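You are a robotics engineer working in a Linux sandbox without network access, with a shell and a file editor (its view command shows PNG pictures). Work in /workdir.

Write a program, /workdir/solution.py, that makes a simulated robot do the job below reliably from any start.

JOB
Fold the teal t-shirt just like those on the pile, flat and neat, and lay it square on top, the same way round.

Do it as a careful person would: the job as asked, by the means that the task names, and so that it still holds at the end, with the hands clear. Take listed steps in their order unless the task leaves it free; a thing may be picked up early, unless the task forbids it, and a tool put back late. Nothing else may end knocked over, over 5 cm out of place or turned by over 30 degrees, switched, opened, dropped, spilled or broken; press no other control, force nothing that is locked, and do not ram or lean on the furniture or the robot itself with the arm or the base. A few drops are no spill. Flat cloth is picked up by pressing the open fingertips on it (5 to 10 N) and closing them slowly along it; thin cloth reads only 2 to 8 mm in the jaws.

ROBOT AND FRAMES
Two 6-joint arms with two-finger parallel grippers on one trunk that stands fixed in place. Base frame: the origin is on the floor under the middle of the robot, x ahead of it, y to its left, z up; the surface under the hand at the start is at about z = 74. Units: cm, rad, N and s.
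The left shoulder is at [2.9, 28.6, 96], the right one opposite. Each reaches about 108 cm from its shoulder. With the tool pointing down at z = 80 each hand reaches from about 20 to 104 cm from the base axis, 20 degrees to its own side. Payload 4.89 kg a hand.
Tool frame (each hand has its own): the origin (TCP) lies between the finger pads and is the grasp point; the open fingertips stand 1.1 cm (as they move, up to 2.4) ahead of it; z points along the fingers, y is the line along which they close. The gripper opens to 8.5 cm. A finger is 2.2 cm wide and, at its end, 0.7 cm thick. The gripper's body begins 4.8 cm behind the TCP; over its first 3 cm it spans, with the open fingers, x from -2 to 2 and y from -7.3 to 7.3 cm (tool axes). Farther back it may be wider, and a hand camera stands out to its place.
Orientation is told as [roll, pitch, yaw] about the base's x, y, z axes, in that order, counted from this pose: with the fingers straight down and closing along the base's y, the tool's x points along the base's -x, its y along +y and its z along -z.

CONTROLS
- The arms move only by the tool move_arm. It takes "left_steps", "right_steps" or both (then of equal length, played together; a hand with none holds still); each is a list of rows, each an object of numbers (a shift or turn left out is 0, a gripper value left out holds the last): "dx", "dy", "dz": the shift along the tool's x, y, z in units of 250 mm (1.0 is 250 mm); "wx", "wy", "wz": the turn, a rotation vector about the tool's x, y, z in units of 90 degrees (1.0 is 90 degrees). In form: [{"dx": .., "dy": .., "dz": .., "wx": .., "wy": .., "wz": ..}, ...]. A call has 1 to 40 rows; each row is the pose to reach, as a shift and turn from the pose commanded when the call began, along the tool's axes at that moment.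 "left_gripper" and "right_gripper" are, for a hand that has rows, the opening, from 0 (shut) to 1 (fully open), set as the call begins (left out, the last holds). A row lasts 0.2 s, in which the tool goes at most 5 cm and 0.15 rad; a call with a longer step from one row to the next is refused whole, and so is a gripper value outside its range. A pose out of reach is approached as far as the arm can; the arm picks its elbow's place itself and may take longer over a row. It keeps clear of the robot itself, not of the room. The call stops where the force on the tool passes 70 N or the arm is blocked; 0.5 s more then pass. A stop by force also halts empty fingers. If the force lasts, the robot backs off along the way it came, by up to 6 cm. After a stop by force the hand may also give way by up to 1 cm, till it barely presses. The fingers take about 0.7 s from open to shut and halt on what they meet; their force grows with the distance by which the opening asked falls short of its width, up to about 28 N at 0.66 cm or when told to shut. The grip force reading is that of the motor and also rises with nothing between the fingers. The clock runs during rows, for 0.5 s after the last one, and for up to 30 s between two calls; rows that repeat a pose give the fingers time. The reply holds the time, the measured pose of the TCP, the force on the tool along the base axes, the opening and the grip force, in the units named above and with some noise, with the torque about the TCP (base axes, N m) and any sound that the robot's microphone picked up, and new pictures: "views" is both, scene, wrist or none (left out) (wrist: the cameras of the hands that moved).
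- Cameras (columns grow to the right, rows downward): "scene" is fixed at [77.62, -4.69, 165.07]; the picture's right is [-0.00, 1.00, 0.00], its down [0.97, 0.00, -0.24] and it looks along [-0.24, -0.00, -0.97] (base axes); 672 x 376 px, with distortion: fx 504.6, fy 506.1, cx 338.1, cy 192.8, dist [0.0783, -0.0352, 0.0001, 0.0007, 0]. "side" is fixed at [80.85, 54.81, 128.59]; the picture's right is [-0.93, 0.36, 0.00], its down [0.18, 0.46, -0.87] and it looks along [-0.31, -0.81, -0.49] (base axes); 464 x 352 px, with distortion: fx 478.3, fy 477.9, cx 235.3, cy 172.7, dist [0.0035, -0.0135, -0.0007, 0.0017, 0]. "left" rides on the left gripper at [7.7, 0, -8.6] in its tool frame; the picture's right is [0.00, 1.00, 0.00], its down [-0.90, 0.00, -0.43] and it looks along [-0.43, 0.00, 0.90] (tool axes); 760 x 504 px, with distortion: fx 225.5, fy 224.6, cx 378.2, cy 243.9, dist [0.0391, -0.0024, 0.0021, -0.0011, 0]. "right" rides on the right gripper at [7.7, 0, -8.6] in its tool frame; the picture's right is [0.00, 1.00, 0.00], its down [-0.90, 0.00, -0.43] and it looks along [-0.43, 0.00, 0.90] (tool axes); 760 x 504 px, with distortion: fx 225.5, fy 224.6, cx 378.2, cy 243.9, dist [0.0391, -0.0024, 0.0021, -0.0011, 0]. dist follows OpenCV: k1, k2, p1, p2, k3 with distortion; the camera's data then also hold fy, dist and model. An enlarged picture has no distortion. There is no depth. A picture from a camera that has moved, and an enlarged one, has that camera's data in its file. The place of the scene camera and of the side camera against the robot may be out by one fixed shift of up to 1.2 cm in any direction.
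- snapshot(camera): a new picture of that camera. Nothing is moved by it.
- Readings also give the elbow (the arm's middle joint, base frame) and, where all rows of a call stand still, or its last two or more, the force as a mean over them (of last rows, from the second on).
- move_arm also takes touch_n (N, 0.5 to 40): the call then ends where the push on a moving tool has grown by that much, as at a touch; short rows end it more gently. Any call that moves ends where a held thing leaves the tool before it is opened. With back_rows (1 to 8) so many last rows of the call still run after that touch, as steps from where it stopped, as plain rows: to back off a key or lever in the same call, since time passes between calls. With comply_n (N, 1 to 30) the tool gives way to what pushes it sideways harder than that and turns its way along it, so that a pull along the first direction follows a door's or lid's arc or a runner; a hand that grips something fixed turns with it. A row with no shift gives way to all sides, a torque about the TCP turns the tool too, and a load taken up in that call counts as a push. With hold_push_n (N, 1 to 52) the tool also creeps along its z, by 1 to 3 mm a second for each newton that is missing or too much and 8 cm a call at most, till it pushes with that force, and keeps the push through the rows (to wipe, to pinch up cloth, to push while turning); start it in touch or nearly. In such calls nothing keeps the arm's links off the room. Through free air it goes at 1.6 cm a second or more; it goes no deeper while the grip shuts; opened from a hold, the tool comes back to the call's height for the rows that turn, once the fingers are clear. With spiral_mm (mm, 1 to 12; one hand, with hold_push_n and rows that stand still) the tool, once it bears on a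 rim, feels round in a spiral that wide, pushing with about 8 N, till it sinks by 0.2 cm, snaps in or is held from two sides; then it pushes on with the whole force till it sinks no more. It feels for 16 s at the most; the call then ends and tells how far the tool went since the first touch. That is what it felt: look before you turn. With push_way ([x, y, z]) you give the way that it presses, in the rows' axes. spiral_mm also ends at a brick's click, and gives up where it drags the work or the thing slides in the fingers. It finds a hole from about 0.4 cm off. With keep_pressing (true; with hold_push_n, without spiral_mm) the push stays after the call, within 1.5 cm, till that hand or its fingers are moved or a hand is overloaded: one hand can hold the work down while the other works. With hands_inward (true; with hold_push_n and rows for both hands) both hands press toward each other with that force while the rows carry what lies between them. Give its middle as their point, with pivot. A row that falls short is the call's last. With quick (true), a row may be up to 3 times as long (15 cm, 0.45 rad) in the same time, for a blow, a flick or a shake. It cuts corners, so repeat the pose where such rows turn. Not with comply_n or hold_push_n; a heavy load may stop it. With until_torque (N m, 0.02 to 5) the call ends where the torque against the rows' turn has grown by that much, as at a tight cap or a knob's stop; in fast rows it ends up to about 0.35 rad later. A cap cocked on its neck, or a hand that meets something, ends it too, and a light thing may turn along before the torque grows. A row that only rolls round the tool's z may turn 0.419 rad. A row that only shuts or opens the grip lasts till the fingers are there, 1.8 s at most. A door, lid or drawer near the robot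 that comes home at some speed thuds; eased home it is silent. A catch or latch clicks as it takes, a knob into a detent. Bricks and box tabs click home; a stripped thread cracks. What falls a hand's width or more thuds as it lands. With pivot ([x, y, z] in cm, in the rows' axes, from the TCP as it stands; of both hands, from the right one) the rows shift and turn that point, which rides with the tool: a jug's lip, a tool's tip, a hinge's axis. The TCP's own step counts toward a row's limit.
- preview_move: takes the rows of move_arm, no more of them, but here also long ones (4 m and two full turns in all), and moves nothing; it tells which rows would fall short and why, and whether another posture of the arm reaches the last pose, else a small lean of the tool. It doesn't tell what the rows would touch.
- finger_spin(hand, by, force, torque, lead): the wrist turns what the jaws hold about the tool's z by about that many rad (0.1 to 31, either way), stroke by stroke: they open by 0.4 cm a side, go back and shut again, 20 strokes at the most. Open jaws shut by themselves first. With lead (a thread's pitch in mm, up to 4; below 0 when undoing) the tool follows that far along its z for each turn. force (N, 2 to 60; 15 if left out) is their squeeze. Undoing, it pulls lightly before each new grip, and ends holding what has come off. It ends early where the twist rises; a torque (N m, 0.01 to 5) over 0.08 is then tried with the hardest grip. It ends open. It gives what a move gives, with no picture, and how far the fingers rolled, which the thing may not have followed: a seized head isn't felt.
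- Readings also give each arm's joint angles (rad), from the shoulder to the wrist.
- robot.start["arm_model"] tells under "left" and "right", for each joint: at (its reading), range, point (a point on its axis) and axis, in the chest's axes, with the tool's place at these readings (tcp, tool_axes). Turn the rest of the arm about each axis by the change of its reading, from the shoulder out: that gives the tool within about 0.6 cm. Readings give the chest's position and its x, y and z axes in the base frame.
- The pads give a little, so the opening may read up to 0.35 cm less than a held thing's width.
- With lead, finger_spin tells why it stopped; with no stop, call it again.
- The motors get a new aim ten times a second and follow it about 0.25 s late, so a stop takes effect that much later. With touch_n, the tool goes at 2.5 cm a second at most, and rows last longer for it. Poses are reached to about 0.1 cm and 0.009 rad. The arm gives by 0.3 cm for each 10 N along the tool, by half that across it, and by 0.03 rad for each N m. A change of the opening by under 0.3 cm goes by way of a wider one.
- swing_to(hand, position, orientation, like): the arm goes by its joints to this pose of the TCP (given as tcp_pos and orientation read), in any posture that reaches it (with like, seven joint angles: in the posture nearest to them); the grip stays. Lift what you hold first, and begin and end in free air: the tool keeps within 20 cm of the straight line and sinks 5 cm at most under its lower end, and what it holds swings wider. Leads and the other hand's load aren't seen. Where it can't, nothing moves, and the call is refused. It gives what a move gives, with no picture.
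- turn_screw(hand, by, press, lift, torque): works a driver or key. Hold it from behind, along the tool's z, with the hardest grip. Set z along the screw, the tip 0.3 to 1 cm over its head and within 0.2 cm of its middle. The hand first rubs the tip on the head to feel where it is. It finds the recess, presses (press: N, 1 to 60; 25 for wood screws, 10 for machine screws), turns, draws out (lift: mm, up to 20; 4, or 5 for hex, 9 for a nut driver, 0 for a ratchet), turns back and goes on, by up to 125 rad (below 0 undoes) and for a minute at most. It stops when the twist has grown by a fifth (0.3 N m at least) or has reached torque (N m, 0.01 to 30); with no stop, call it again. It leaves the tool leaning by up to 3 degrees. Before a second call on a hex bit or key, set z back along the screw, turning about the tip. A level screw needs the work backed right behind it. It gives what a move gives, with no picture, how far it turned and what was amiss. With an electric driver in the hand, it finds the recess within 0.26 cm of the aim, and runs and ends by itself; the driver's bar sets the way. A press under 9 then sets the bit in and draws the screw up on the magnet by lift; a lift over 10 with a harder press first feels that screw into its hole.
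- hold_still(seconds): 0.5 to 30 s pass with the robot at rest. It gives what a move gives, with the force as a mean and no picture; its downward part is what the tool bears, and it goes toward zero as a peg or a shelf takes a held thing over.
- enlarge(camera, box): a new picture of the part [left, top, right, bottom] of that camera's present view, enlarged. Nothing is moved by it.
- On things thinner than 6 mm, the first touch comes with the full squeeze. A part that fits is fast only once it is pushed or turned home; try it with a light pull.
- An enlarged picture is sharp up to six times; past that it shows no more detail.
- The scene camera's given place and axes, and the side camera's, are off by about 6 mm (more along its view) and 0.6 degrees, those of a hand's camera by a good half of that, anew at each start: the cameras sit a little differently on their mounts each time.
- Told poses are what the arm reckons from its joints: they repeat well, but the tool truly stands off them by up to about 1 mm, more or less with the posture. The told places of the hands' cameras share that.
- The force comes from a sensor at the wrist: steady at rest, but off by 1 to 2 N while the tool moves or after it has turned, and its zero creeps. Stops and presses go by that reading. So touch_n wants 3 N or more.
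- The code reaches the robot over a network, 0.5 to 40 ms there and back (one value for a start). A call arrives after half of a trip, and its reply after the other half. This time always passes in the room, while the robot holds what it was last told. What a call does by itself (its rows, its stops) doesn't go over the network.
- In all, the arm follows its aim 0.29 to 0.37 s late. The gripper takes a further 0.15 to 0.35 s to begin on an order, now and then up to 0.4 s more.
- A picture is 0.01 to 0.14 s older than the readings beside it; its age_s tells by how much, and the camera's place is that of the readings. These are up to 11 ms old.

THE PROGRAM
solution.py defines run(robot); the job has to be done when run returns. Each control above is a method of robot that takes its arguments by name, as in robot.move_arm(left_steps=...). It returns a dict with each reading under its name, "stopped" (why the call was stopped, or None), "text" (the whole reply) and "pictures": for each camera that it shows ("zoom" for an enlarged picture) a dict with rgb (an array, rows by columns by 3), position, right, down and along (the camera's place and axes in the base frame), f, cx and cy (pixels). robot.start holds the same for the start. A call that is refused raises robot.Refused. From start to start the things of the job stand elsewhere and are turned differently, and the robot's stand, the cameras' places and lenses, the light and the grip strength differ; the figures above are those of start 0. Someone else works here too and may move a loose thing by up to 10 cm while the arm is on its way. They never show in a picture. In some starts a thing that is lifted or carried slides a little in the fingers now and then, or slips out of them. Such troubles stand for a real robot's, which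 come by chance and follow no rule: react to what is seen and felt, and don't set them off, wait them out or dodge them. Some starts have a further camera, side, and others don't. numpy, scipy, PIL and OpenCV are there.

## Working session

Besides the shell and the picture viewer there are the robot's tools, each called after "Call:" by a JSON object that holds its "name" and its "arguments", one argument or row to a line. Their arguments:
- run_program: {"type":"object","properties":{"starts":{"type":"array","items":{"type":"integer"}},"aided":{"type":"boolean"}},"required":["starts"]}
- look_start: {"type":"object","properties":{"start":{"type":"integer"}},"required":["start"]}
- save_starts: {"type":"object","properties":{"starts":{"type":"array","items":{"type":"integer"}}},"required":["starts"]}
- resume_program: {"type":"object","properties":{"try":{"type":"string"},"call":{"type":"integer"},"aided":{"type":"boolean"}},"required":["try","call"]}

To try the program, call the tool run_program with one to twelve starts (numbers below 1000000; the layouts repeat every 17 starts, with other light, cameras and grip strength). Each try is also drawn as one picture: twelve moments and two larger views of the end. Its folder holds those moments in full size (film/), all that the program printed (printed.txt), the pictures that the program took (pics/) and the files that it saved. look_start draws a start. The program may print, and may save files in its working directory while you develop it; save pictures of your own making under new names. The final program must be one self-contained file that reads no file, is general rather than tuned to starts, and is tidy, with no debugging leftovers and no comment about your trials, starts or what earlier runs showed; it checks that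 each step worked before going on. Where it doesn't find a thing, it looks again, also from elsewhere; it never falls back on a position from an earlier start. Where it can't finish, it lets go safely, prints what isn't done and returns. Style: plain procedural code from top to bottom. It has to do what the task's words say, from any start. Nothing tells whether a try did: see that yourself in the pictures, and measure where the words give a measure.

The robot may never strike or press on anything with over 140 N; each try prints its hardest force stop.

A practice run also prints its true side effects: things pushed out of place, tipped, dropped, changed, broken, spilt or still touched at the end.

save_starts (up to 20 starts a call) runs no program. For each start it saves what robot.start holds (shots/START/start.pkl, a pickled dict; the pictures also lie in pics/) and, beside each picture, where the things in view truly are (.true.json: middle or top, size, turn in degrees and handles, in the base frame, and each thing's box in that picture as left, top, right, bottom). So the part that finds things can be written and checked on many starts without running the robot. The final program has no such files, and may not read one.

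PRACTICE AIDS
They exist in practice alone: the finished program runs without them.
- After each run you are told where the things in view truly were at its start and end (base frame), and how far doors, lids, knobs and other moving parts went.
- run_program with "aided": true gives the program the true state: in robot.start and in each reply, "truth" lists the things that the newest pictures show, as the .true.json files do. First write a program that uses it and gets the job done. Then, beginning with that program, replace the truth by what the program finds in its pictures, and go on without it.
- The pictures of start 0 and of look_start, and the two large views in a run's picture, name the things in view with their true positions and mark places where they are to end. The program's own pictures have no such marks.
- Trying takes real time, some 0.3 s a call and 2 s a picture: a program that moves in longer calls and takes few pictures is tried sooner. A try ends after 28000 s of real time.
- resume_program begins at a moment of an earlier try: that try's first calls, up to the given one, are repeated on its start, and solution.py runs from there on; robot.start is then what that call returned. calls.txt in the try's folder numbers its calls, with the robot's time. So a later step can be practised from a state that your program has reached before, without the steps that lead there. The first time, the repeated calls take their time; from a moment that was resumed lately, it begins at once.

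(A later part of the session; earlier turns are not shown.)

```bash
cd /workdir && for s in 87 90 91 94 97; do echo "=== $s"; grep -v '^t=\|^PREVIEW' runs/027_start$s/log.txt | cut -c1-210; done | head -330
```

```text
=== 87
LOOK 2.4 [[[69.3, 0.8, 76.2], [[74.4, 1.5, 74.5], [72.6, 0.6, 74.2], [65.5, 6.5, 74.1], [77.7, -7.0, 74.1]], [64.5, -3.6, 74.2], 81.0, [[61.2, 6.7, 75.0], [68.6, -10.6, 76.0], [79.8, -6.4, 75.5], [77.5, 8.5, 74
LOOK 10.6 [[[69.3, 0.8, 76.2], [[74.4, 1.5, 74.5], [72.6, 0.6, 74.2], [65.5, 6.5, 74.1], [77.7, -7.0, 74.1]], [64.5, -3.6, 74.2], 81.0, [[61.2, 6.7, 75.0], [68.6, -10.6, 76.0], [79.8, -6.4, 75.5], [77.5, 8.5, 7
PILE [61.73, 39.74] -77.28 18.01 21.74 4.03 [-0.07, -4.67]
variant 2 [-0.17, -0.26, 0.72] {'attempts': 3, 'limit': 520, 'drop': [['lay_by_hem', 1, ['left'], 0.3]]}
LOOK 12.5 [[[69.3, 0.8, 76.2], [[74.4, 1.5, 74.5], [72.6, 0.6, 74.2], [65.5, 6.5, 74.1], [77.7, -7.0, 74.1]], [64.5, -3.6, 74.2], 81.0, [[61.2, 6.7, 75.0], [68.6, -10.6, 76.0], [79.8, -6.4, 75.5], [77.5, 8.5, 7
LOOK 13.9 [[[69.3, 0.8, 76.2], [[74.4, 1.5, 74.5], [72.6, 0.6, 74.2], [65.5, 6.5, 74.1], [77.7, -7.0, 74.1]], [64.5, -3.6, 74.2], 81.0, [[61.2, 6.7, 75.0], [68.6, -10.6, 76.0], [79.8, -6.4, 75.5], [77.5, 8.5, 7
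hem 7.76 [69.42, -4.66] [0.15, 0.99] 255.19
LOOK 16.3 [[[69.3, 0.8, 76.2], [[74.4, 1.5, 74.5], [72.6, 0.6, 74.2], [65.5, 6.5, 74.1], [77.7, -7.0, 74.1]], [64.5, -3.6, 74.2], 81.0, [[61.2, 6.7, 75.0], [68.6, -10.6, 76.0], [79.8, -6.4, 75.5], [77.5, 8.5, 7
end [9.15, -6.56] [-0.72, 0.69]
PINCH ('left', [78.3, -4.7], -0.77)
LOOK 30.5 [[[38.4, 3.2, 75.5], [[40.4, -2.1, 76.5], [46.8, -16.0, 74.8], [34.3, -16.8, 75.1], [39.9, 24.7, 77.2]], [35.9, 0.3, 78.2], 79.8, [[27.0, -10.4, 74.9], [46.8, -16.0, 74.8], [40.1, 25.3, 78.0], [39.8, 
tail 41.82
PINCH ('right', [33.5, -15.9], -0.13)
LOOK 48.0 [[[42.2, 2.6, 74.9], [[60.9, 19.8, 75.0], [61.4, -11.9, 74.7], [34.6, -21.8, 75.7], [35.8, 22.0, 75.7]], [37.3, -2.3, 76.7], 79.6, [[33.9, 21.2, 75.5], [33.0, -21.7, 75.9], [61.4, -11.9, 74.7], [60.9,
hem 0.7 [61.49, 3.79] [-1.0, -0.03] 968.94
LOOK 52.4 [[[42.2, 2.6, 74.8], [[60.9, 19.8, 75.0], [61.4, -11.9, 74.6], [34.6, -21.8, 75.7], [35.9, 21.9, 74.4]], [37.3, -2.3, 76.7], 79.6, [[32.1, 21.8, 74.5], [33.0, -21.7, 75.9], [61.4, -11.9, 74.6], [60.9,
hem 0.67 [61.39, 3.48] [-1.0, -0.04] 966.56
collar [17.19, 28.92] [-23.78, 29.98]
flat 30.22 0.03 0.03 [15.94, 16.06, 16.13, 16.36, 16.5] [15.63, 15.67, 15.61, 15.47, 15.32] [20.7, 23.02] 966.56 0.0
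PINCH ('left', [59.9, 17.7], -1.53) ('right', [60.8, -10.2], 1.61)
DROP lay_by_hem 1 ['left']
LOOK 81.5 [[[40.0, 0.4, 75.4], [[38.4, -10.1, 74.2], [37.5, -23.8, 77.7], [36.7, 8.8, 75.3], [40.8, -0.9, 74.2]], [46.7, 16.8, 74.2], 78.7, [[32.6, -16.8, 74.9], [41.3, -25.1, 76.4], [52.2, 17.5, 74.2], [41.2, 
tail 42.77
PINCH ('left', [50.6, 15.7], -0.62)
LOOK 101.1 [[[42.3, 1.4, 74.9], [[56.5, -11.8, 74.4], [33.6, -23.6, 76.1], [49.3, 1.9, 74.1], [54.3, 20.9, 74.8]], [31.9, 19.0, 74.2], 77.6, [[31.4, 20.4, 74.9], [33.3, -23.5, 76.8], [58.2, -14.0, 74.8], [55.3,
hem 3.5 [48.88, -18.45] [-0.43, 0.9] 924.22
PINCH ('left', [53.4, 19.2], -1.0)
LOOK 120.9 [[[42.3, 1.5, 74.6], [[53.6, -2.0, 75.7], [34.6, -24.9, 74.3], [60.1, -10.9, 74.6], [35.1, 27.7, 75.3]], [51.3, 13.9, 74.2], 76.3, [[33.5, 27.0, 75.0], [33.9, -24.3, 74.8], [59.8, -11.9, 74.5], [48.8
hem 3.03 [48.0, 16.06] [-0.66, -0.75] 799.31
end [-9.24, -24.56] [0.1, 1.0]
PINCH ('left', [34.9, -22.4], -1.67)
LOOK 142.6 [[[37.4, -0.3, 75.8], [[36.5, 3.1, 74.1], [40.9, 24.4, 79.6], [46.2, -2.1, 74.3], [36.6, -7.0, 74.5]], [45.0, -15.6, 74.2], 80.8, [[28.7, -12.7, 75.3], [43.8, -19.5, 74.2], [40.9, 24.4, 79.6], [37.2,
tail 43.72
PINCH ('right', [42.7, -18.1], 0.45)
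LOOK 160.4 [[[39.6, -1.4, 74.9], [[46.1, 10.9, 74.2], [37.1, 22.9, 78.0], [51.9, 0.6, 74.4], [47.6, -23.0, 74.4]], [37.5, -18.6, 75.1], 79.2, [[31.7, -21.8, 74.7], [48.7, -22.4, 74.7], [50.7, 12.6, 74.5], [33.0
hem 3.73 [47.97, 8.87] [-0.89, -0.45] 717.34
PINCH ('right', [47.3, -21.7], 0.91)
LOOK 178.8 [[[36.2, 1.7, 74.9], [[50.5, 8.4, 74.2], [31.4, 29.8, 75.2], [47.1, 1.4, 74.4], [36.7, -22.2, 75.1]], [35.2, -12.4, 74.2], 76.9, [[30.6, 29.5, 75.6], [33.3, -21.4, 75.2], [37.7, -21.6, 74.7], [31.4, 
hem 2.94 [30.75, 3.85] [1.0, 0.05] 566.25
LOOK 180.8 [[[36.2, 1.7, 74.9], [[50.5, 8.4, 74.2], [31.4, 29.8, 75.2], [47.1, 1.4, 74.4], [36.7, -22.2, 75.1]], [35.2, -12.4, 74.2], 76.9, [[30.6, 29.5, 75.6], [33.3, -21.4, 75.2], [37.7, -21.6, 74.7], [31.4, 
end [-1.64, -25.15] [-0.32, 0.95]
PINCH ('left', [35.8, -20.3], -1.24)
LOOK 197.3 [[[35.7, 1.3, 76.1], [[39.5, -7.4, 75.9], [38.6, -7.0, 74.5], [42.0, -12.1, 74.5], [40.9, 25.3, 79.1]], [37.9, 8.6, 74.8], 80.3, [[28.1, -14.7, 75.9], [38.8, -16.6, 75.9], [40.9, 25.3, 79.1], [35.7, 
tail 41.04
PINCH ('right', [30.4, -14.6], -0.41)
LOOK 215.2 [[[38.9, -2.3, 74.8], [[54.7, -0.1, 74.2], [43.9, -23.5, 74.1], [49.5, -17.9, 75.5], [36.7, 22.6, 77.5]], [43.5, 7.3, 74.9], 78.7, [[31.5, -20.1, 75.4], [45.8, -24.4, 74.9], [36.7, 22.6, 77.5], [32.8
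hem 1.69 [50.27, -11.95] [-0.96, 0.29] 620.25
PINCH ('right', [48.0, -18.2], 1.22)
LOOK 233.3 [[[36.4, -0.2, 74.9], [[49.6, -4.1, 74.4], [38.8, -16.4, 76.1], [36.9, -20.3, 76.2], [30.5, 26.9, 74.8]], [40.0, 5.8, 74.6], 77.0, [[29.7, 26.1, 74.9], [32.4, -20.0, 75.4], [46.6, -12.5, 74.9], [31.6
hem 2.88 [44.62, 9.34] [-0.64, -0.77] 641.88
end [-3.63, -22.86] [-0.11, 0.99]
PINCH ('left', [35.0, -19.7], -1.46)
LOOK 251.7 [[[34.4, 6.7, 76.1], [[38.8, 6.5, 75.5], [36.8, 22.3, 75.4], [39.7, 24.5, 77.7], [27.7, -17.8, 74.5]], [34.2, 5.1, 74.1], 80.0, [[27.7, -17.8, 74.5], [28.7, -18.1, 74.6], [40.6, 24.7, 78.9], [36.4, 2
tail 43.51
PINCH ('right', [28.4, -16.7], 0.02)
LOOK 270.6 [[[36.1, 5.1, 75.4], [[46.4, 8.5, 74.4], [34.5, 21.4, 74.3], [35.4, 23.9, 76.3], [34.0, -21.7, 74.9]], [35.6, 1.9, 74.2], 78.7, [[34.0, -21.7, 74.9], [35.1, -21.2, 74.8], [43.6, 18.5, 76.3], [32.2, 2
hem 2.98 [45.39, 10.78] [-0.96, -0.28] 432.91
PINCH ('right', [47.2, 4.7], 1.25)
LOOK 289.2 [[[41.5, 0.6, 75.1], [[36.5, -8.6, 75.8], [34.2, 9.1, 75.4], [35.0, 15.3, 75.0], [62.7, -11.9, 74.1]], [52.0, 11.5, 74.5], 79.9, [[31.6, 16.9, 75.2], [34.0, -13.9, 76.0], [62.2, -12.6, 74.9], [57.0, 
hem 2.7 [46.24, 12.3] [-0.3, -0.95] 772.22
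end [17.92, -12.35] [-0.75, 0.66]
PINCH ('left', [60.7, -11.1], -0.72)
LOOK 307.1 [[[37.7, 0.1, 75.9], [[39.2, -4.4, 74.8], [42.7, -14.3, 74.2], [36.1, -21.0, 74.5], [40.2, 26.6, 78.1]], [32.6, 2.3, 74.2], 80.1, [[36.1, -21.0, 74.5], [39.0, -20.8, 75.1], [40.3, 26.6, 79.3], [39.7,
tail 45.77
PINCH ('right', [37.3, -20.2], -0.1)
LOOK 324.6 [[[43.1, 1.5, 74.7], [[63.3, 16.0, 75.3], [64.1, -14.3, 74.7], [32.3, -22.1, 74.6], [36.0, 25.8, 76.4]], [40.4, 1.1, 74.2], 78.6, [[35.7, 26.2, 77.3], [32.3, -22.1, 74.6], [64.1, -14.3, 74.7], [63.3,
hem 0.73 [63.56, 1.54] [-1.0, -0.06] 1050.72
LOOK 329.3 [[[43.1, 1.5, 74.6], [[63.3, 16.0, 75.3], [64.1, -14.3, 74.7], [32.3, -22.1, 74.6], [33.3, 26.2, 74.3]], [40.4, 1.1, 74.2], 76.7, [[31.7, 26.4, 74.7], [32.3, -22.1, 74.6], [64.1, -14.3, 74.7], [63.3,
hem 0.8 [47.8, 16.82] [-0.03, -1.0] 1055.19
collar [13.5, 40.17] [-17.05, 30.48]
flat 40.27 -0.06 -0.05 [15.9, 15.85, 15.47, 15.33, 15.2] [15.32, 15.47, 15.4, 15.99, 16.3] [14.16, -0.0] 1055.19 0.0
PINCH ('left', [34.1, 23.6], -0.03) ('right', [61.4, 15.2], 3.11)
LOOK 358.3 [[[52.8, 2.3, 74.6], [[72.5, -15.4, 75.0], [46.2, -19.1, 74.2], [34.5, 5.7, 74.1], [70.0, 20.3, 74.1]], [45.9, 11.5, 74.1], 76.8, [[32.2, 10.9, 74.7], [44.6, -20.6, 74.2], [72.5, -15.4, 75.0], [70.9,
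hem 1.15 [57.3, -18.16] [-0.18, 0.98] 1117.38
collar [17.47, 35.38] [-19.13, 33.09]
flat 35.72 -0.07 -0.07 [15.64, 15.6, 15.63, 15.58, 15.61] [13.78, 15.22, 15.58, 15.93, 16.19] [19.3, 19.76] 1117.38 0.0
PINCH ('left', [70.7, -14.5], -2.96) ('right', [45.8, -19.7], 0.18)
LOOK 385.1 [[[48.4, -0.3, 74.6], [[71.3, 14.2, 75.2], [68.9, -15.8, 74.1], [40.3, -19.4, 74.2], [38.1, 14.0, 74.1]], [29.0, 0.0, 74.2], 77.9, [[33.5, -17.4, 74.8], [69.2, -16.2, 75.3], [71.3, 14.2, 75.2], [35.2
=== 90
LOOK 1.9 [[[69.3, 5.8, 76.2], [[74.4, 6.5, 74.5], [72.6, 5.6, 74.2], [65.5, 11.5, 74.1], [77.7, -2.0, 74.1]], [64.5, 1.4, 74.2], 81.0, [[61.2, 11.7, 75.0], [68.6, -5.6, 76.0], [79.8, -1.4, 75.5], [77.5, 13.5, 7
LOOK 10.2 [[[69.3, 5.8, 76.2], [[74.4, 6.5, 74.5], [72.6, 5.6, 74.2], [65.5, 11.5, 74.1], [77.7, -2.0, 74.1]], [64.5, 1.4, 74.2], 81.0, [[61.2, 11.7, 75.0], [68.6, -5.6, 76.0], [79.8, -1.4, 75.5], [77.5, 13.5, 
PILE [68.11, 44.82] -87.13 18.11 21.78 4.01 [-0.24, -4.62]
variant 5 [-0.09, 0.22, -0.13] {'attempts': 3, 'limit': 520, 'drop': [['fold_over', 1, ['left'], 0.6]]}
LOOK 12.5 [[[69.3, 5.8, 76.2], [[74.4, 6.5, 74.5], [72.6, 5.6, 74.2], [65.5, 11.5, 74.1], [77.7, -2.0, 74.1]], [64.5, 1.4, 74.2], 81.0, [[61.2, 11.7, 75.0], [68.6, -5.6, 76.0], [79.8, -1.4, 75.5], [77.5, 13.5, 
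LOOK 13.9 [[[69.3, 5.8, 76.2], [[74.4, 6.5, 74.5], [72.6, 5.6, 74.2], [65.5, 11.5, 74.1], [77.7, -2.0, 74.1]], [64.5, 1.4, 74.2], 81.0, [[61.2, 11.7, 75.0], [68.6, -5.6, 76.0], [79.8, -1.4, 75.5], [77.5, 13.5, 
hem 8.23 [78.15, 5.87] [-1.0, -0.1] 271.41
LOOK 16.0 [[[69.3, 5.8, 76.2], [[74.4, 6.5, 74.5], [72.6, 5.6, 74.2], [65.5, 11.5, 74.1], [77.7, -2.0, 74.1]], [64.5, 1.4, 74.2], 81.0, [[61.2, 11.7, 75.0], [68.6, -5.6, 76.0], [79.8, -1.4, 75.5], [77.5, 13.5, 
end [9.14, -6.83] [-0.71, 0.7]
PINCH ('left', [78.4, 0.5], -0.78)
LOOK 31.6 [[[39.6, 3.7, 75.9], [[50.4, -0.2, 74.2], [36.9, -9.7, 74.2], [39.2, -17.2, 75.0], [40.1, 24.8, 77.2]], [33.5, 0.3, 75.2], 79.9, [[32.9, -13.4, 74.5], [39.4, -17.6, 74.3], [40.4, 25.3, 78.1], [39.6, 2
tail 42.2
PINCH ('right', [38.1, -16.7], 0.02)
LOOK 48.9 [[[41.5, 3.0, 74.8], [[60.7, 19.8, 74.2], [60.9, -11.4, 75.2], [36.2, -21.2, 75.7], [35.9, 22.7, 75.8]], [40.5, -0.3, 74.2], 78.4, [[35.4, 23.2, 78.1], [34.0, -21.3, 75.4], [60.9, -11.4, 75.2], [60.7,
hem 0.52 [60.5, 3.4] [-1.0, -0.0] 928.78
LOOK 53.5 [[[41.3, 3.0, 74.7], [[60.7, 19.8, 74.2], [60.9, -11.4, 75.2], [35.8, -21.1, 75.9], [35.9, 22.6, 75.1]], [40.5, -0.3, 74.2], 77.2, [[31.5, 22.9, 74.6], [33.8, -21.3, 75.1], [60.9, -11.4, 75.2], [60.7,
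hem 0.5 [60.75, 3.72] [-1.0, -0.0] 951.34
collar [16.88, 29.46] [-23.46, 27.93]
flat 29.75 -0.01 -0.01 [15.33, 15.53, 15.29, 15.28, 15.53] [15.47, 15.72, 15.67, 15.96, 15.72] [19.65, 24.97] 951.34 0.0
PINCH ('left', [59.5, 17.2], -1.57) ('right', [59.5, -9.9], 1.57)
LOOK 74.2 [[[49.5, -0.3, 74.6], [[71.5, 16.2, 74.2], [71.1, -14.4, 74.9], [39.4, -18.4, 74.2], [41.0, 18.6, 74.1]], [30.1, -0.8, 74.2], 77.8, [[35.2, 17.2, 75.0], [35.0, -17.2, 75.6], [70.7, -15.2, 75.4], [71.5
hem 0.56 [70.66, -0.5] [-1.0, 0.02] 1290.75
collar [3.17, 40.93] [-6.4, 41.22]
flat 41.31 0.0 -0.03 [15.52, 15.4, 15.34, 15.28, 15.44] [15.81, 15.86, 15.68, 15.73, 15.56] [16.95, 17.42] 1290.75 0.0
PINCH ('left', [38.2, 17.2], 0.02) ('right', [39.8, -19.2], 0.02)
LOOK 86.2 [[[48.8, 1.5, 74.5], [[71.5, 16.7, 74.7], [69.4, -14.0, 75.1], [38.7, -19.8, 74.1], [40.8, 22.2, 74.6]], [30.8, 1.5, 74.2], 77.0, [[38.3, -20.5, 74.7], [69.4, -14.0, 75.1], [71.5, 16.7, 74.7], [35.5, 
hem 0.67 [69.73, 0.28] [-1.0, 0.08] 1278.69
collar [15.3, 36.41] [-7.86, 39.15]
flat 39.79 -0.02 -0.02 [15.6, 15.42, 15.36, 15.32, 15.28] [15.88, 15.86, 15.89, 16.06, 16.11] [18.45, 16.84] 1278.69 0.0
PINCH ('left', [69.6, 14.2], -1.63) ('right', [67.9, -13.7], 1.51)
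LOOK 100.3 [[[53.3, 1.0, 74.4], [[75.5, 16.1, 74.4], [74.3, -14.4, 75.1], [40.9, -20.1, 74.1], [45.8, 22.2, 74.5]], [34.0, 1.4, 74.2], 76.9, [[40.4, -20.7, 74.7], [73.6, -15.1, 75.5], [75.5, 16.1, 74.4], [40.4,
hem 0.54 [74.22, -0.45] [-1.0, 0.06] 1319.75
collar [4.87, 40.67] [-6.52, 40.82]
flat 40.94 -0.0 -0.03 [15.84, 15.85, 15.61, 15.62, 15.63] [15.46, 15.44, 15.29, 15.43, 15.26] [18.15, 17.52] 1319.75 0.0
collar [5.69, 40.54] [-5.69, 40.98]
PINCH ('left', [43.8, 20.8], -0.04) ('right', [73.0, 14.5], -0.04)
DROP fold_over 1 ['left']
LOOK 116.7 [[[53.4, -0.8, 74.7], [[75.1, 4.1, 77.1], [74.3, -14.4, 75.1], [40.9, -20.1, 74.1], [45.0, 10.9, 76.1]], [34.1, 1.5, 74.2], 78.6, [[40.4, -20.7, 74.7], [73.6, -15.1, 75.5], [74.9, 9.2, 74.8], [36.0, 
follow [0.06, -0.05, 0.0] 0.12
side [8.72, 9.32, 9.65, 9.74, 10.07, 10.24, 10.32, 10.45, 10.4, 10.33, 10.47, 10.44, 10.37, 10.3, 10.23, 10.16, 10.09, 9.77]
PINCH ('right', [41.5, -19.8], -0.04) ('left', [72.0, -14.5], -0.04)
LOOK 131.4 [[[53.6, 1.7, 74.8], [[75.1, 4.1, 77.0], [74.8, -3.6, 75.6], [42.9, 1.7, 76.9], [45.1, 11.0, 76.0]], [34.1, 1.5, 74.2], 78.5, [[34.9, -7.8, 75.4], [75.4, -8.5, 75.2], [74.9, 9.2, 74.8], [36.0, 11.0, 
follow [0.12, 0.1, -0.07] 0.21
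side [8.59, 8.87, 8.98, 9.05, 9.12, 9.19, 9.26, 9.32, 9.15, 9.19, 9.06, 9.11, 8.97, 9.0, 8.84, 8.91, 8.98, 9.02]
PINCH ('left', [74.1, 6.6], -1.61) ('right', [73.6, -6.8], 1.54)
LOOK 147.1 [[[44.7, 2.1, 75.3], [[34.8, 5.6, 74.7], [37.7, -2.0, 78.2], [42.0, 2.1, 76.0], [43.6, 11.2, 75.4]], [34.1, 1.5, 74.2], 78.2, [[36.0, 11.0, 74.1], [34.8, -7.9, 75.2], [53.3, -8.0, 75.6], [53.9, 11.6,
PILE [68.09, 44.83] -87.12 18.14 21.79 4.01 [-0.23, -4.57]
LOOK 152.2 [[[44.7, 2.1, 75.3], [[34.8, 5.6, 74.7], [33.5, -2.1, 75.2], [42.0, 2.1, 76.0], [43.6, 11.2, 75.4]], [34.1, 1.5, 74.2], 78.3, [[36.0, 11.0, 74.1], [34.8, -7.9, 75.2], [53.3, -8.0, 75.6], [53.9, 11.6,
packet 20.69 [11.16, 10.89, 10.8, 10.73, 10.44, 9.87] [9.1, 9.17, 9.16, 9.04, 8.89, 9.25] 20.47
HANG 8.7 -7.15 20.41 [[[78.6, 45.6, 91.3], [81.4, 44.5, 80.2]]]
LEAN 0.65
LOOK 189.8 [[[67.1, 44.8, 79.4], [[76.1, 51.2, 79.2], [76.4, 39.7, 79.0], [70.8, 44.5, 78.6], [69.3, 55.6, 80.4]], [78.5, 43.7, 78.3], 81.9, [[57.9, 54.4, 79.7], [58.3, 34.4, 79.2], [77.7, 33.8, 79.3], [77.2, 5
END [3.85, 0.44] -0.99 0.98 1.06 -0.05
AGAIN
LOOK 192.3 [[[67.1, 44.8, 79.4], [[76.1, 51.2, 79.2], [76.4, 39.7, 79.0], [70.8, 44.5, 78.6], [69.3, 55.6, 80.4]], [78.5, 43.7, 78.3], 81.9, [[57.9, 54.4, 79.7], [58.3, 34.4, 79.2], [77.7, 33.8, 79.3], [77.2, 5
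LOOK 193.8 [[[67.1, 44.8, 79.4], [[76.1, 51.2, 79.2], [76.4, 39.7, 79.0], [70.8, 44.5, 78.6], [69.3, 55.6, 80.4]], [78.5, 43.7, 78.3], 81.9, [[57.9, 54.4, 79.7], [58.3, 34.4, 79.2], [77.7, 33.8, 79.3], [77.2, 5
PINCH ('left', [71.1, 45.0], 0.0)
LOOK 220.6 [[[39.0, 10.9, 75.6], [[33.0, -10.1, 74.2], [41.0, -9.4, 74.4], [39.0, 23.2, 77.1], [40.8, 8.1, 74.2]], [36.9, 30.0, 75.3], 79.7, [[31.5, -10.9, 75.3], [45.4, -10.4, 74.9], [39.8, 27.8, 76.7], [33.5,
tail 35.73
PINCH ('right', [32.2, -9.5], -0.28)
LOOK 238.6 [[[39.2, -0.7, 75.7], [[38.5, -25.0, 77.5], [39.9, -12.7, 74.1], [40.9, 7.5, 74.1], [32.0, 8.1, 74.3]], [42.8, 14.8, 74.3], 79.6, [[33.6, -22.3, 74.7], [38.8, -26.2, 77.9], [48.1, 15.6, 74.2], [37.9,
tail 40.17
PINCH ('left', [46.7, 14.0], -0.59)
LOOK 260.7 [[[40.8, 1.4, 74.8], [[35.0, -23.0, 75.8], [45.8, -13.4, 74.2], [53.4, 18.7, 74.3], [50.1, 2.7, 74.1]], [32.8, 21.1, 74.2], 77.7, [[35.0, -23.9, 76.0], [51.9, -16.6, 74.2], [53.4, 18.7, 74.3], [32.3,
hem 2.84 [50.74, -4.47] [-1.0, -0.1] 676.53
PINCH ('left', [52.3, 17.2], -1.32)
LOOK 279.6 [[[42.8, -0.7, 74.6], [[33.9, -25.3, 75.5], [50.9, -5.9, 75.6], [35.3, 24.1, 75.0], [62.9, -10.1, 74.2]], [52.7, 13.9, 74.3], 77.9, [[33.1, 23.8, 75.4], [32.3, -24.3, 76.2], [62.7, -11.3, 74.3], [49.
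hem 3.15 [58.72, 1.52] [-0.95, -0.32] 868.56
end [-10.86, -24.92] [0.28, 0.96]
PINCH ('left', [34.1, -24.0], -1.85)
LOOK 299.8 [[[34.9, 3.3, 75.7], [[41.1, 24.0, 78.2], [35.8, 9.2, 74.1], [30.9, -11.7, 74.1], [43.1, 0.8, 74.1]], [33.3, -12.2, 74.4], 81.5, [[26.5, -14.0, 76.1], [39.1, -15.5, 75.4], [41.1, 24.0, 78.2], [35.0, 
< truncated lines 153-176 >
...K 431.4 [[[42.6, 4.9, 74.7], [[49.9, 9.7, 74.9], [35.2, 21.8, 77.1], [61.2, 16.0, 75.3], [30.2, -18.2, 74.8]], [54.2, -8.6, 75.3], 79.2, [[29.2, -17.8, 74.6], [51.4, -12.3, 75.1], [60.8, 17.3, 74.5], [34.2, 
hem 2.79 [58.51, 3.75] [-0.98, 0.2] 857.03
PINCH ('right', [55.4, -4.9], 1.17)
LOOK 454.6 [[[42.2, 0.2, 75.2], [[53.1, 17.4, 75.2], [37.6, 22.1, 76.7], [49.1, -3.5, 76.9], [57.3, -13.4, 74.9]], [34.2, -19.8, 75.8], 78.0, [[34.6, 22.1, 74.9], [33.4, -19.9, 76.0], [57.3, -13.4, 74.9], [53.2
hem 4.02 [34.52, 1.21] [1.0, -0.08] 689.25
end [-10.38, -20.86] [0.61, 0.8]
PINCH ('left', [35.0, -18.3], 0.92)
LOOK 474.1 [[[38.1, 9.5, 75.6], [[42.0, -10.0, 75.7], [30.5, -11.7, 76.1], [39.9, 18.5, 74.1], [39.7, 6.1, 77.4]], [39.6, 22.3, 78.5], 80.0, [[29.3, -12.1, 74.6], [42.9, -10.3, 75.2], [41.2, 25.9, 76.3], [35.7,
tail 37.61
PINCH ('right', [32.4, -11.5], -0.13)
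LOOK 492.7 [[[38.8, -0.7, 75.2], [[35.8, -15.7, 75.0], [39.5, -22.4, 79.4], [37.2, 10.9, 76.4], [27.0, 15.9, 75.6]], [52.3, 16.1, 74.6], 79.4, [[30.3, -17.9, 75.0], [38.5, -25.7, 78.1], [52.3, 16.1, 74.6], [25.
tail 42.85
PINCH ('left', [49.2, 16.1], -0.39)
LOOK 509.9 [[[39.7, 0.9, 75.0], [[53.4, -16.6, 74.4], [35.2, -20.1, 77.9], [43.5, 7.0, 74.1], [50.3, 15.1, 74.1]], [37.2, 21.4, 75.6], 77.9, [[32.5, 19.7, 74.4], [35.1, -23.2, 76.4], [53.4, -16.6, 74.4], [49.5,
hem 4.21 [33.25, -10.33] [1.0, 0.05] 708.06
PINCH ('left', [49.2, 13.9], -1.45)
LOOK 540.2 [[[44.0, -0.1, 74.7], [[46.9, -8.3, 74.6], [32.4, -20.2, 76.4], [64.6, -8.8, 74.1], [35.9, 22.2, 75.5]], [55.0, 14.7, 74.2], 77.7, [[33.4, -23.1, 74.5], [64.6, -10.1, 74.8], [58.1, 12.3, 74.7], [34.3
=== 91
LOOK 1.9 [[[69.3, 5.8, 76.2], [[74.4, 6.5, 74.5], [72.6, 5.6, 74.2], [65.5, 11.5, 74.1], [77.7, -2.0, 74.1]], [64.5, 1.4, 74.2], 81.0, [[61.2, 11.7, 75.0], [68.6, -5.6, 76.0], [79.8, -1.4, 75.5], [77.5, 13.5, 7
LOOK 10.0 [[[69.3, 5.8, 76.2], [[74.4, 6.5, 74.5], [72.6, 5.6, 74.2], [65.5, 11.5, 74.1], [77.7, -2.0, 74.1]], [64.5, 1.4, 74.2], 81.0, [[61.2, 11.7, 75.0], [68.6, -5.6, 76.0], [79.8, -1.4, 75.5], [77.5, 13.5, 
PILE [62.65, 34.87] -80.29 18.42 22.16 3.99 [-0.08, -4.69]
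variant 6 [-0.55, -0.23, 0.71] {'attempts': 3, 'limit': 520, 'drop': [['fold_over', 2, ['left'], 0.5]]}
LOOK 12.1 [[[69.3, 5.8, 76.2], [[74.4, 6.5, 74.5], [72.6, 5.6, 74.2], [65.5, 11.5, 74.1], [77.7, -2.0, 74.1]], [64.5, 1.4, 74.2], 81.0, [[61.2, 11.7, 75.0], [68.6, -5.6, 76.0], [79.8, -1.4, 75.5], [77.5, 13.5, 
LOOK 13.4 [[[69.3, 5.8, 76.2], [[74.4, 6.5, 74.5], [72.6, 5.6, 74.2], [65.5, 11.5, 74.1], [77.7, -2.0, 74.1]], [64.5, 1.4, 74.2], 81.0, [[61.2, 11.7, 75.0], [68.6, -5.6, 76.0], [79.8, -1.4, 75.5], [77.5, 13.5, 
hem 8.05 [74.99, 8.44] [-0.8, -0.6] 248.34
LOOK 15.6 [[[69.3, 5.8, 76.2], [[74.4, 6.5, 74.5], [72.6, 5.6, 74.2], [65.5, 11.5, 74.1], [77.7, -2.0, 74.1]], [64.5, 1.4, 74.2], 81.0, [[61.2, 11.7, 75.0], [68.6, -5.6, 76.0], [79.8, -1.4, 75.5], [77.5, 13.5, 
end [9.08, -6.8] [-0.72, 0.7]
PINCH ('left', [77.9, 0.1], -0.77)
LOOK 33.0 [[[38.4, 4.0, 75.8], [[50.0, 0.1, 74.6], [40.3, -7.8, 74.1], [33.1, -15.6, 75.0], [40.1, 24.8, 77.2]], [32.6, 0.7, 76.9], 79.4, [[30.0, -13.8, 74.6], [41.1, -11.9, 75.4], [40.3, 25.5, 78.0], [37.5, 24
tail 40.74
PINCH ('right', [33.0, -14.8], -0.23)
LOOK 50.8 [[[42.1, 3.3, 74.8], [[61.0, 20.3, 74.3], [61.9, -10.5, 75.3], [35.6, -20.9, 75.5], [36.2, 22.7, 75.6]], [41.2, 0.0, 74.2], 77.9, [[33.6, 22.1, 75.6], [33.9, -21.0, 75.4], [61.9, -10.5, 75.3], [61.0, 
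hem 0.57 [62.0, 4.12] [-1.0, -0.03] 962.88
LOOK 55.5 [[[41.9, 3.3, 74.7], [[61.0, 20.3, 74.3], [61.9, -10.5, 75.3], [31.7, -21.3, 75.5], [36.9, 22.6, 74.6]], [41.2, 0.0, 74.2], 76.9, [[31.0, -20.6, 75.9], [61.9, -10.5, 75.3], [61.0, 20.3, 74.3], [32.7, 
hem 0.53 [61.75, 3.9] [-1.0, -0.03] 998.91
collar [19.05, 28.69] [-23.56, 32.03]
flat 32.31 0.01 0.01 [15.95, 16.05, 15.9, 16.0, 16.08] [15.59, 15.9, 15.89, 15.69, 15.46] [20.15, 22.1] 998.91 0.0
PINCH ('left', [60.0, 17.7], -1.55) ('right', [61.2, -9.7], 1.6)
LOOK 76.3 [[[49.0, 1.1, 74.5], [[70.8, 17.0, 74.5], [70.8, -13.1, 74.7], [39.1, -18.7, 74.1], [37.8, 22.9, 74.2]], [29.8, 0.2, 74.2], 77.0, [[37.8, 22.9, 74.2], [35.4, -17.4, 74.7], [70.3, -13.8, 75.2], [70.8, 
hem 0.41 [70.36, 0.69] [-1.0, -0.01] 1315.41
collar [8.74, 38.91] [-6.15, 41.33]
flat 41.33 -0.0 -0.0 [15.83, 15.86, 15.73, 15.67, 15.7] [15.33, 15.4, 15.37, 15.34, 15.31] [17.48, 17.64] 1315.41 0.0
PINCH ('left', [38.8, 21.2], 0.01) ('right', [39.0, -19.8], 0.01)
LOOK 88.4 [[[48.4, -0.6, 74.4], [[68.9, 17.0, 74.8], [70.5, -13.4, 75.0], [39.3, -22.1, 74.1], [36.2, 22.0, 74.7]], [30.2, -2.9, 74.2], 76.4, [[36.2, 22.0, 74.7], [37.2, -22.5, 75.0], [70.0, -14.2, 75.3], [68.9
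hem 0.71 [70.02, 0.29] [-1.0, -0.05] 1329.06
collar [3.83, 40.58] [-7.01, 41.07]
flat 41.13 -0.04 -0.05 [15.97, 15.87, 15.77, 15.52, 15.41] [15.21, 15.47, 15.76, 15.81, 16.0] [16.01, 19.09] 1329.06 0.0
PINCH ('left', [67.6, 14.6], -1.47) ('right', [70.4, -13.2], 1.67)
LOOK 100.2 [[[51.9, -0.2, 74.4], [[72.2, 17.7, 74.5], [74.8, -12.9, 75.2], [42.3, -21.7, 74.1], [38.8, 22.5, 74.7]], [33.2, -2.3, 74.2], 76.3, [[38.8, 22.5, 74.7], [40.2, -21.9, 75.0], [74.8, -12.9, 75.2], [72.
hem 0.62 [73.69, 0.96] [-1.0, -0.08] 1360.19
collar [4.69, 41.41] [-5.55, 42.02]
flat 42.02 -0.0 -0.01 [15.78, 15.89, 15.73, 15.75, 15.69] [15.53, 15.63, 15.68, 15.61, 15.54] [15.35, 18.64] 1360.19 0.0
collar [5.12, 41.35] [-5.12, 42.09]
PINCH ('left', [39.8, 21.2], 0.09) ('right', [70.8, 15.5], 0.09)
LOOK 115.8 [[[52.2, -3.2, 74.6], [[73.5, 6.2, 75.3], [74.7, -13.0, 75.2], [42.3, -21.7, 74.1], [42.9, -5.1, 76.3]], [32.9, -2.4, 74.2], 77.4, [[31.1, 2.7, 74.5], [40.1, -21.9, 75.0], [74.7, -13.0, 75.2], [73.8,
follow [-0.0, -0.04, 0.02] 0.13
side [8.54, 8.64, 8.83, 9.02, 9.16, 9.13, 9.05, 9.01, 8.95, 8.92, 8.81, 8.72, 8.61, 8.54, 8.62, 8.63, 8.51, 8.05]
PINCH ('right', [42.2, -22.2], 0.09) ('left', [73.2, -13.5], 0.09)
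DROP fold_over 2 ['left']
LOOK 131.8 [[[52.0, -2.3, 74.7], [[73.5, 6.2, 75.3], [73.6, -6.7, 75.8], [39.8, -12.3, 77.2], [42.9, -5.1, 76.3]], [32.9, -2.4, 74.2], 78.3, [[31.1, 2.7, 74.4], [36.5, -15.3, 75.2], [74.8, -10.2, 74.5], [73.8, 
follow [0.0, 0.14, 0.01] 0.07
side [11.95, 12.16, 12.26, 12.35, 12.38, 12.33, 12.3, 12.3, 12.27, 12.28, 12.34, 12.37, 12.49, 12.72, 13.0, 13.32, 13.59, 13.54]
AGAIN
LOOK 132.7 [[[52.0, -2.3, 74.7], [[73.5, 6.2, 75.3], [73.6, -6.7, 75.8], [39.8, -12.3, 77.2], [42.9, -5.1, 76.3]], [32.9, -2.4, 74.2], 78.3, [[31.1, 2.7, 74.4], [36.5, -15.3, 75.2], [74.8, -10.2, 74.5], [73.8, 
hem 5.19 [61.87, 8.75] [0.08, -1.0] 875.12
end [21.38, -7.3] [-0.85, 0.52]
PINCH ('left', [73.1, -8.9], -0.55)
LOOK 150.7 [[[38.7, 0.0, 75.5], [[39.1, 8.5, 74.2], [38.8, 23.8, 79.1], [43.5, -4.8, 74.5], [34.2, -15.0, 74.1]], [39.1, -14.2, 75.0], 80.3, [[32.8, 20.1, 75.5], [30.8, -17.6, 74.5], [46.7, -18.8, 75.4], [39.8,
tail 44.16
PINCH ('right', [42.9, -18.5], 0.1)
LOOK 170.4 [[[40.7, -0.7, 74.8], [[51.8, 9.0, 74.2], [34.9, 22.9, 77.6], [57.1, 2.3, 74.1], [35.5, -22.1, 74.7]], [45.8, -17.1, 74.2], 78.8, [[31.1, -20.9, 75.6], [50.8, -15.4, 74.2], [56.8, 5.9, 74.9], [35.7, 
hem 1.85 [49.58, 10.82] [-0.62, -0.79] 766.59
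PINCH ('right', [56.8, -0.9], 1.26)
LOOK 188.5 [[[45.4, -1.3, 74.5], [[56.2, 21.7, 74.2], [29.1, 17.7, 74.9], [39.8, -15.3, 75.4], [52.2, -8.1, 74.1]], [49.1, -20.2, 74.2], 77.4, [[29.1, 18.1, 75.8], [33.0, -18.6, 75.5], [59.8, -16.8, 74.1], [56.
hem 1.81 [42.63, 19.55] [0.13, -0.99] 1135.5
end [14.13, -17.55] [-0.79, 0.61]
PINCH ('left', [57.3, -16.3], -0.65)
LOOK 198.1 [[[45.4, -1.3, 74.5], [[56.2, 21.7, 74.2], [29.1, 17.7, 74.9], [39.8, -15.3, 75.4], [52.2, -8.1, 74.1]], [49.1, -20.2, 74.2], 77.4, [[29.1, 18.1, 75.8], [33.0, -18.6, 75.5], [59.8, -16.8, 74.1], [56.
hem 1.86 [42.2, 19.6] [0.12, -0.99] 1132.28
end [14.33, -17.37] [-0.82, 0.57]
PINCH ('left', [57.5, -16.2], -0.61)
LOOK 207.6 [[[45.4, -1.3, 74.5], [[56.2, 21.7, 74.2], [29.1, 17.7, 74.9], [39.8, -15.3, 75.4], [52.2, -8.1, 74.1]], [49.1, -20.2, 74.2], 77.4, [[29.1, 18.1, 75.8], [33.0, -18.6, 75.5], [59.8, -16.8, 74.1], [56.
hem 1.76 [42.36, 19.59] [0.12, -0.99] 1134.25
end [14.35, -17.4] [-0.82, 0.58]
PINCH ('left', [57.5, -16.2], -0.61)
LOOK 217.3 [[[45.4, -1.3, 74.5], [[56.2, 21.7, 74.2], [29.1, 17.7, 74.9], [39.8, -15.3, 75.4], [52.2, -8.1, 74.1]], [49.1, -20.2, 74.2], 77.4, [[29.1, 18.1, 75.8], [33.0, -18.6, 75.5], [59.8, -16.8, 74.1], [56.
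hem 1.76 [42.48, 19.56] [0.12, -0.99] 1133.25
end [14.17, -17.53] [-0.79, 0.61]
PINCH ('left', [57.4, -16.3], -0.66)
LOOK 226.7 [[[45.4, -1.3, 74.5], [[56.2, 21.7, 74.2], [29.1, 17.7, 74.9], [39.8, -15.3, 75.4], [52.2, -8.1, 74.1]], [49.1, -20.2, 74.2], 77.4, [[29.1, 18.1, 75.8], [33.0, -18.6, 75.5], [59.8, -16.8, 74.1], [56.
hem 1.76 [42.56, 19.55] [0.12, -0.99] 1134.5
end [14.17, -17.53] [-0.79, 0.61]
PINCH ('left', [57.4, -16.3], -0.66)
LOOK 237.2 [[[45.4, -1.3, 74.5], [[56.2, 21.7, 74.2], [29.1, 17.7, 74.9], [39.8, -15.3, 75.4], [52.2, -8.1, 74.1]], [49.1, -20.2, 74.2], 77.4, [[29.1, 18.1, 75.8], [33.0, -18.6, 75.5], [59.8, -16.8, 74.1], [56.
hem 1.75 [42.62, 19.55] [0.12, -0.99] 1135.06
end [14.17, -17.58] [-0.8, 0.6]
PINCH ('left', [57.4, -16.4], -0.65)
LOOK 246.8 [[[45.4, -1.3, 74.5], [[56.2, 21.7, 74.2], [29.1, 17.7, 74.9], [39.8, -15.3, 75.4], [52.2, -8.1, 74.1]], [49.1, -20.2, 74.2], 77.4, [[29.1, 18.1, 75.8], [33.0, -18.6, 75.5], [59.8, -16.8, 74.1], [56.
hem 1.77 [42.63, 19.58] [0.12, -0.99] 1134.56
end [14.14, -17.53] [-0.79, 0.61]
PINCH ('left', [57.4, -16.3], -0.66)
LOOK 256.6 [[[45.4, -1.3, 74.5], [[56.2, 21.7, 74.2], [29.1, 17.7, 74.9], [39.8, -15.3, 75.4], [52.2, -8.1, 74.1]], [49.1, -20.2, 74.2], 77.4, [[29.1, 18.1, 75.8], [33.0, -18.6, 75.5], [59.8, -16.8, 74.1], [56.
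hem 1.79 [42.6, 19.55] [0.12, -0.99] 1134.12
end [14.14, -17.53] [-0.79, 0.62]
PINCH ('left', [57.4, -16.3], -0.66)
LOOK 267.8 [[[45.4, -1.3, 74.5], [[56.2, 21.7, 74.2], [29.1, 17.7, 74.9], [39.8, -15.3, 75.4], [52.2, -8.1, 74.1]], [49.1, -20.2, 74.2], 77.4, [[29.1, 18.1, 75.8], [33.0, -18.6, 75.5], [59.8, -16.8, 74.1], [56.
hem 1.82 [42.35, 19.51] [0.13, -0.99] 1134.81
end [13.98, -17.72] [-0.75, 0.66]
PINCH ('left', [57.3, -16.4], -0.72)
LOOK 277.6 [[[45.4, -1.3, 74.5], [[56.2, 21.7, 74.2], [29.1, 17.7, 74.9], [39.8, -15.3, 75.4], [52.2, -8.1, 74.1]], [49.1, -20.2, 74.2], 77.4, [[29.1, 18.1, 75.8], [33.0, -18.6, 75.5], [59.8, -16.8, 74.1], [56.
hem 1.76 [42.56, 19.57] [0.12, -0.99] 1134.75
end [14.17, -17.51] [-0.79, 0.61]
PINCH ('left', [57.4, -16.3], -0.66)
LOOK 287.4 [[[45.4, -1.3, 74.5], [[56.2, 21.7, 74.2], [29.1, 17.7, 74.9], [39.8, -15.3, 75.4], [52.2, -8.1, 74.1]], [49.1, -20.2, 74.2], 77.4, [[29.1, 18.1, 75.8], [33.0, -18.6, 75.5], [59.8, -16.8, 74.1], [56.
hem 1.82 [42.27, 19.61] [0.12, -0.99] 1136.75
end [14.42, -17.28] [-0.82, 0.57]
PINCH ('left', [57.6, -16.1], -0.61)
LOOK 296.8 [[[45.4, -1.3, 74.5], [[56.2, 21.7, 74.2], [29.1, 17.7, 74.9], [39.8, -15.3, 75.4], [52.2, -8.1, 74.1]], [49.1, -20.2, 74.2], 77.4, [[29.1, 18.1, 75.8], [33.0, -18.6, 75.5], [59.8, -16.8, 74.1], [56.
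hem 1.72 [42.51, 19.61] [0.13, -0.99] 1132.62
end [14.18, -17.54] [-0.79, 0.61]
PINCH ('left', [57.4, -16.3], -0.66)
LOOK 310.6 [[[45.4, -1.3, 74.5], [[56.2, 21.7, 74.2], [29.1, 17.7, 74.9], [39.8, -15.3, 75.4], [52.2, -8.1, 74.1]], [49.1, -20.2, 74.2], 77.4, [[29.1, 18.1, 75.8], [33.0, -18.6, 75.5], [59.8, -16.8, 74.1], [56.
=== 94
LOOK 1.7 [[[69.3, 5.8, 76.2], [[74.4, 6.5, 74.5], [72.6, 5.6, 74.2], [65.5, 11.5, 74.1], [77.7, -2.0, 74.1]], [64.5, 1.4, 74.2], 81.0, [[61.2, 11.7, 75.0], [68.6, -5.6, 76.0], [79.8, -1.4, 75.5], [77.5, 13.5, 7
LOOK 10.0 [[[69.3, 5.8, 76.2], [[74.4, 6.5, 74.5], [72.6, 5.6, 74.2], [65.5, 11.5, 74.1], [77.7, -2.0, 74.1]], [64.5, 1.4, 74.2], 81.0, [[61.2, 11.7, 75.0], [68.6, -5.6, 76.0], [79.8, -1.4, 75.5], [77.5, 13.5, 
PILE [77.73, 37.43] -109.36 18.24 21.88 4.03 [-0.04, -4.65]
variant 9 [-0.07, 0.33, 0.64] {'attempts': 3, 'limit': 520, 'drop': [['lay_on_pile', 1, ['left'], 1.0]]}
LOOK 12.3 [[[69.3, 5.8, 76.2], [[74.4, 6.5, 74.5], [72.6, 5.6, 74.2], [65.5, 11.5, 74.1], [77.7, -2.0, 74.1]], [64.5, 1.4, 74.2], 81.0, [[61.2, 11.7, 75.0], [68.6, -5.6, 76.0], [79.8, -1.4, 75.5], [77.5, 13.5, 
LOOK 13.7 [[[69.3, 5.8, 76.2], [[74.4, 6.5, 74.5], [72.6, 5.6, 74.2], [65.5, 11.5, 74.1], [77.7, -2.0, 74.1]], [64.5, 1.4, 74.2], 81.0, [[61.2, 11.7, 75.0], [68.6, -5.6, 76.0], [79.8, -1.4, 75.5], [77.5, 13.5, 
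hem 8.0 [67.54, 2.4] [0.73, 0.68] 274.88
LOOK 15.8 [[[69.3, 5.8, 76.2], [[74.4, 6.5, 74.5], [72.6, 5.6, 74.2], [65.5, 11.5, 74.1], [77.7, -2.0, 74.1]], [64.5, 1.4, 74.2], 81.0, [[61.2, 11.7, 75.0], [68.6, -5.6, 76.0], [79.8, -1.4, 75.5], [77.5, 13.5, 
end [9.26, -6.79] [-0.71, 0.71]
PINCH ('left', [78.4, 0.5], -0.79)
LOOK 31.2 [[[39.8, 4.2, 75.8], [[48.6, -0.1, 74.2], [39.0, -6.8, 74.1], [39.9, -17.1, 74.9], [40.0, 25.2, 77.3]], [32.0, 1.8, 75.0], 80.2, [[35.9, 22.3, 78.0], [38.0, -17.1, 74.2], [43.3, -14.4, 75.2], [39.8, 2
tail 41.17
PINCH ('right', [38.4, -15.7], -0.09)
LOOK 48.6 [[[41.7, 3.1, 74.8], [[60.9, 19.3, 74.2], [61.0, -11.3, 75.1], [36.9, -20.9, 74.9], [36.1, 22.6, 75.8]], [40.9, -0.2, 74.2], 78.7, [[35.5, 23.3, 77.7], [33.3, -20.2, 74.5], [61.0, -11.3, 75.1], [60.9,
hem 0.6 [60.59, 3.78] [-1.0, 0.01] 953.53
LOOK 53.2 [[[41.6, 3.1, 74.7], [[60.9, 19.3, 74.2], [61.0, -11.3, 75.1], [36.8, -20.7, 75.0], [35.7, 22.6, 74.6]], [40.9, -0.2, 74.2], 77.3, [[32.1, 22.9, 74.9], [33.2, -20.1, 74.5], [61.0, -11.3, 75.1], [60.9,
hem 0.76 [60.9, 3.91] [-1.0, 0.01] 976.91
collar [17.15, 30.0] [-23.34, 27.97]
flat 30.24 -0.01 -0.01 [16.06, 16.05, 16.02, 15.99, 15.96] [15.43, 15.71, 15.74, 15.76, 15.78] [19.57, 24.83] 976.91 0.0
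PINCH ('left', [59.8, 17.9], -1.58) ('right', [60.0, -9.5], 1.56)
LOOK 74.0 [[[49.0, -0.4, 74.6], [[70.2, 16.0, 74.3], [71.0, -15.2, 74.9], [40.8, -19.6, 74.1], [39.1, 20.1, 74.2]], [32.4, -2.0, 74.2], 77.8, [[35.0, 18.0, 75.4], [35.2, -18.7, 75.7], [71.0, -15.2, 74.9], [70.9
hem 0.42 [70.41, -0.05] [-1.0, 0.01] 1308.97
collar [13.75, 37.95] [-6.57, 41.53]
flat 41.54 -0.03 -0.03 [16.25, 15.74, 15.71, 15.42, 15.58] [15.74, 15.77, 15.87, 16.09, 15.99] [18.22, 18.71] 1308.97 0.0
PINCH ('left', [38.8, 19.5], 0.02) ('right', [37.8, -19.8], 0.02)
LOOK 88.1 [[[48.0, -1.5, 74.5], [[68.0, 16.4, 74.2], [70.5, -14.9, 75.0], [40.9, -25.3, 74.5], [38.2, 21.4, 74.1]], [29.9, -3.5, 74.2], 76.4, [[36.9, 20.8, 74.8], [36.2, -22.9, 74.9], [70.5, -14.9, 75.0], [68.0
hem 0.51 [69.26, 0.41] [-1.0, -0.05] 1335.72
collar [3.84, 40.3] [-7.31, 40.86]
flat 40.86 -0.04 -0.05 [16.01, 15.73, 15.6, 15.41, 15.31] [15.72, 15.81, 16.04, 16.19, 16.41] [14.46, 20.54] 1335.72 0.0
PINCH ('left', [66.8, 14.5], -1.47) ('right', [69.7, -13.4], 1.67)
LOOK 100.3 [[[51.6, -1.5, 74.4], [[70.7, 17.0, 74.4], [74.6, -14.1, 75.1], [44.6, -25.1, 74.5], [38.6, 21.0, 74.1]], [32.6, -3.9, 74.2], 76.4, [[38.6, 21.0, 74.1], [39.9, -22.6, 75.0], [74.1, -14.8, 75.5], [70.
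hem 0.63 [72.72, 0.76] [-1.0, -0.1] 1366.53
collar [5.0, 41.34] [-6.15, 41.87]
```

```bash
cd /workdir && cat story.py; sed -n 315,336p prog.py
```

```text
import sys,glob,os
from vis import *
def merged(d,n,kw):
    fs=[f'{d}/pics/{n}_{h}.png' for h in ('left','right')]
    ps=[load(f) for f in fs if os.path.exists(f)]
    ps=[p for p in ps if p['position'][2]>105 and abs(p['position'][1])<20] or ps
    ims=[top(p,**kw) for p in ps]
    if len(ims)==1: return ims[0]
    a,b=ims; da=a.astype(int).sum(2)<170
    a=a.copy(); a[da]=b[da]; return a
def looks(d):
    out=[]
    for n in sorted({os.path.basename(f)[:3] for f in glob.glob(d+'/pics/*_left.png')+glob.glob(d+'/pics/*_right.png')})[1:]:
        for h in ('left','right'):
            f=f'{d}/pics/{n}_{h}.png'
            if os.path.exists(f):
                p=load(f)
                if p['position'][2]>108 and abs(abs(p['position'][1])-15)<1.5 and p['position'][0]>33 and abs(p['right'][1])>0.99: out.append(n); break
    return out
if __name__=='__main__':
    run=sys.argv[1]; rows=[]; sc=float(sys.argv[3]) if len(sys.argv)>3 else 4
    sl=eval('slice('+sys.argv[4]+')') if len(sys.argv)>4 else slice(None)
    for s in sys.argv[2].split(','):
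        d=f'runs/{run}_start{s}'; ims=[]
        for n in looks(d)[sl]:
            im=grid(merged(d,n,dict(x0=18,x1=80,y0=-31,y1=31,s=sc)),80,31,sc); cv2.putText(im,f'{s}:{n}',(20,30),0,0.6,(0,0,0),2); ims.append(im)
        rows.append(ims)
    m=max(map(len,rows)); k=max(1,int(1900/(62*sc))//m)
    sheet([r[i] if i<len(r) else rows[0][0]*0 for r in rows for i in range(m)],m*k,'tmp/a.png')
    teal = teal_map(pictures, height)
    teal[off_the_pile(MAP_XY) < 1.5] = 0
    return next(iter(patches(teal)), None)


def take_pictures(robot, goals):
    readings['pictures'] = {}
    go_above(robot, goals, views='wrist')
    log('LOOK', readings['clock'], [[t.get(k) for k in ('centre', 'own_corners', 'neck', 'top_z', 'corners')] for t in readings.get('truth') or [] if t['name'] == 'teal t-shirt'], [(t['centre'], t['yaw']) for t in readings.get('truth') or [] if 'folded' in t['name']])  #DEV
    return [readings['pictures'][hand] for hand in goals if hand in readings['pictures']]


def overview(robot, hands=SIDE, lean=0.0):
    return take_pictures(robot, {hand: tip_at((52, 15 * SIDE[hand]), 40, 0, (lean, 0)) for hand in hands})


def find_hem(patch):
    """The frame at the middle of a straight edge with two sides, a body's width apart, square to it."""
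    starts = patch['outline'][:, None]
    ends = np.roll(starts, -40, 0)
    along = (ends - starts) / np.maximum(np.linalg.norm(ends - starts, axis=-1, keepdims=True), 1e-3)
    frames = (starts + ends) / 2, along, left_of(along)
```

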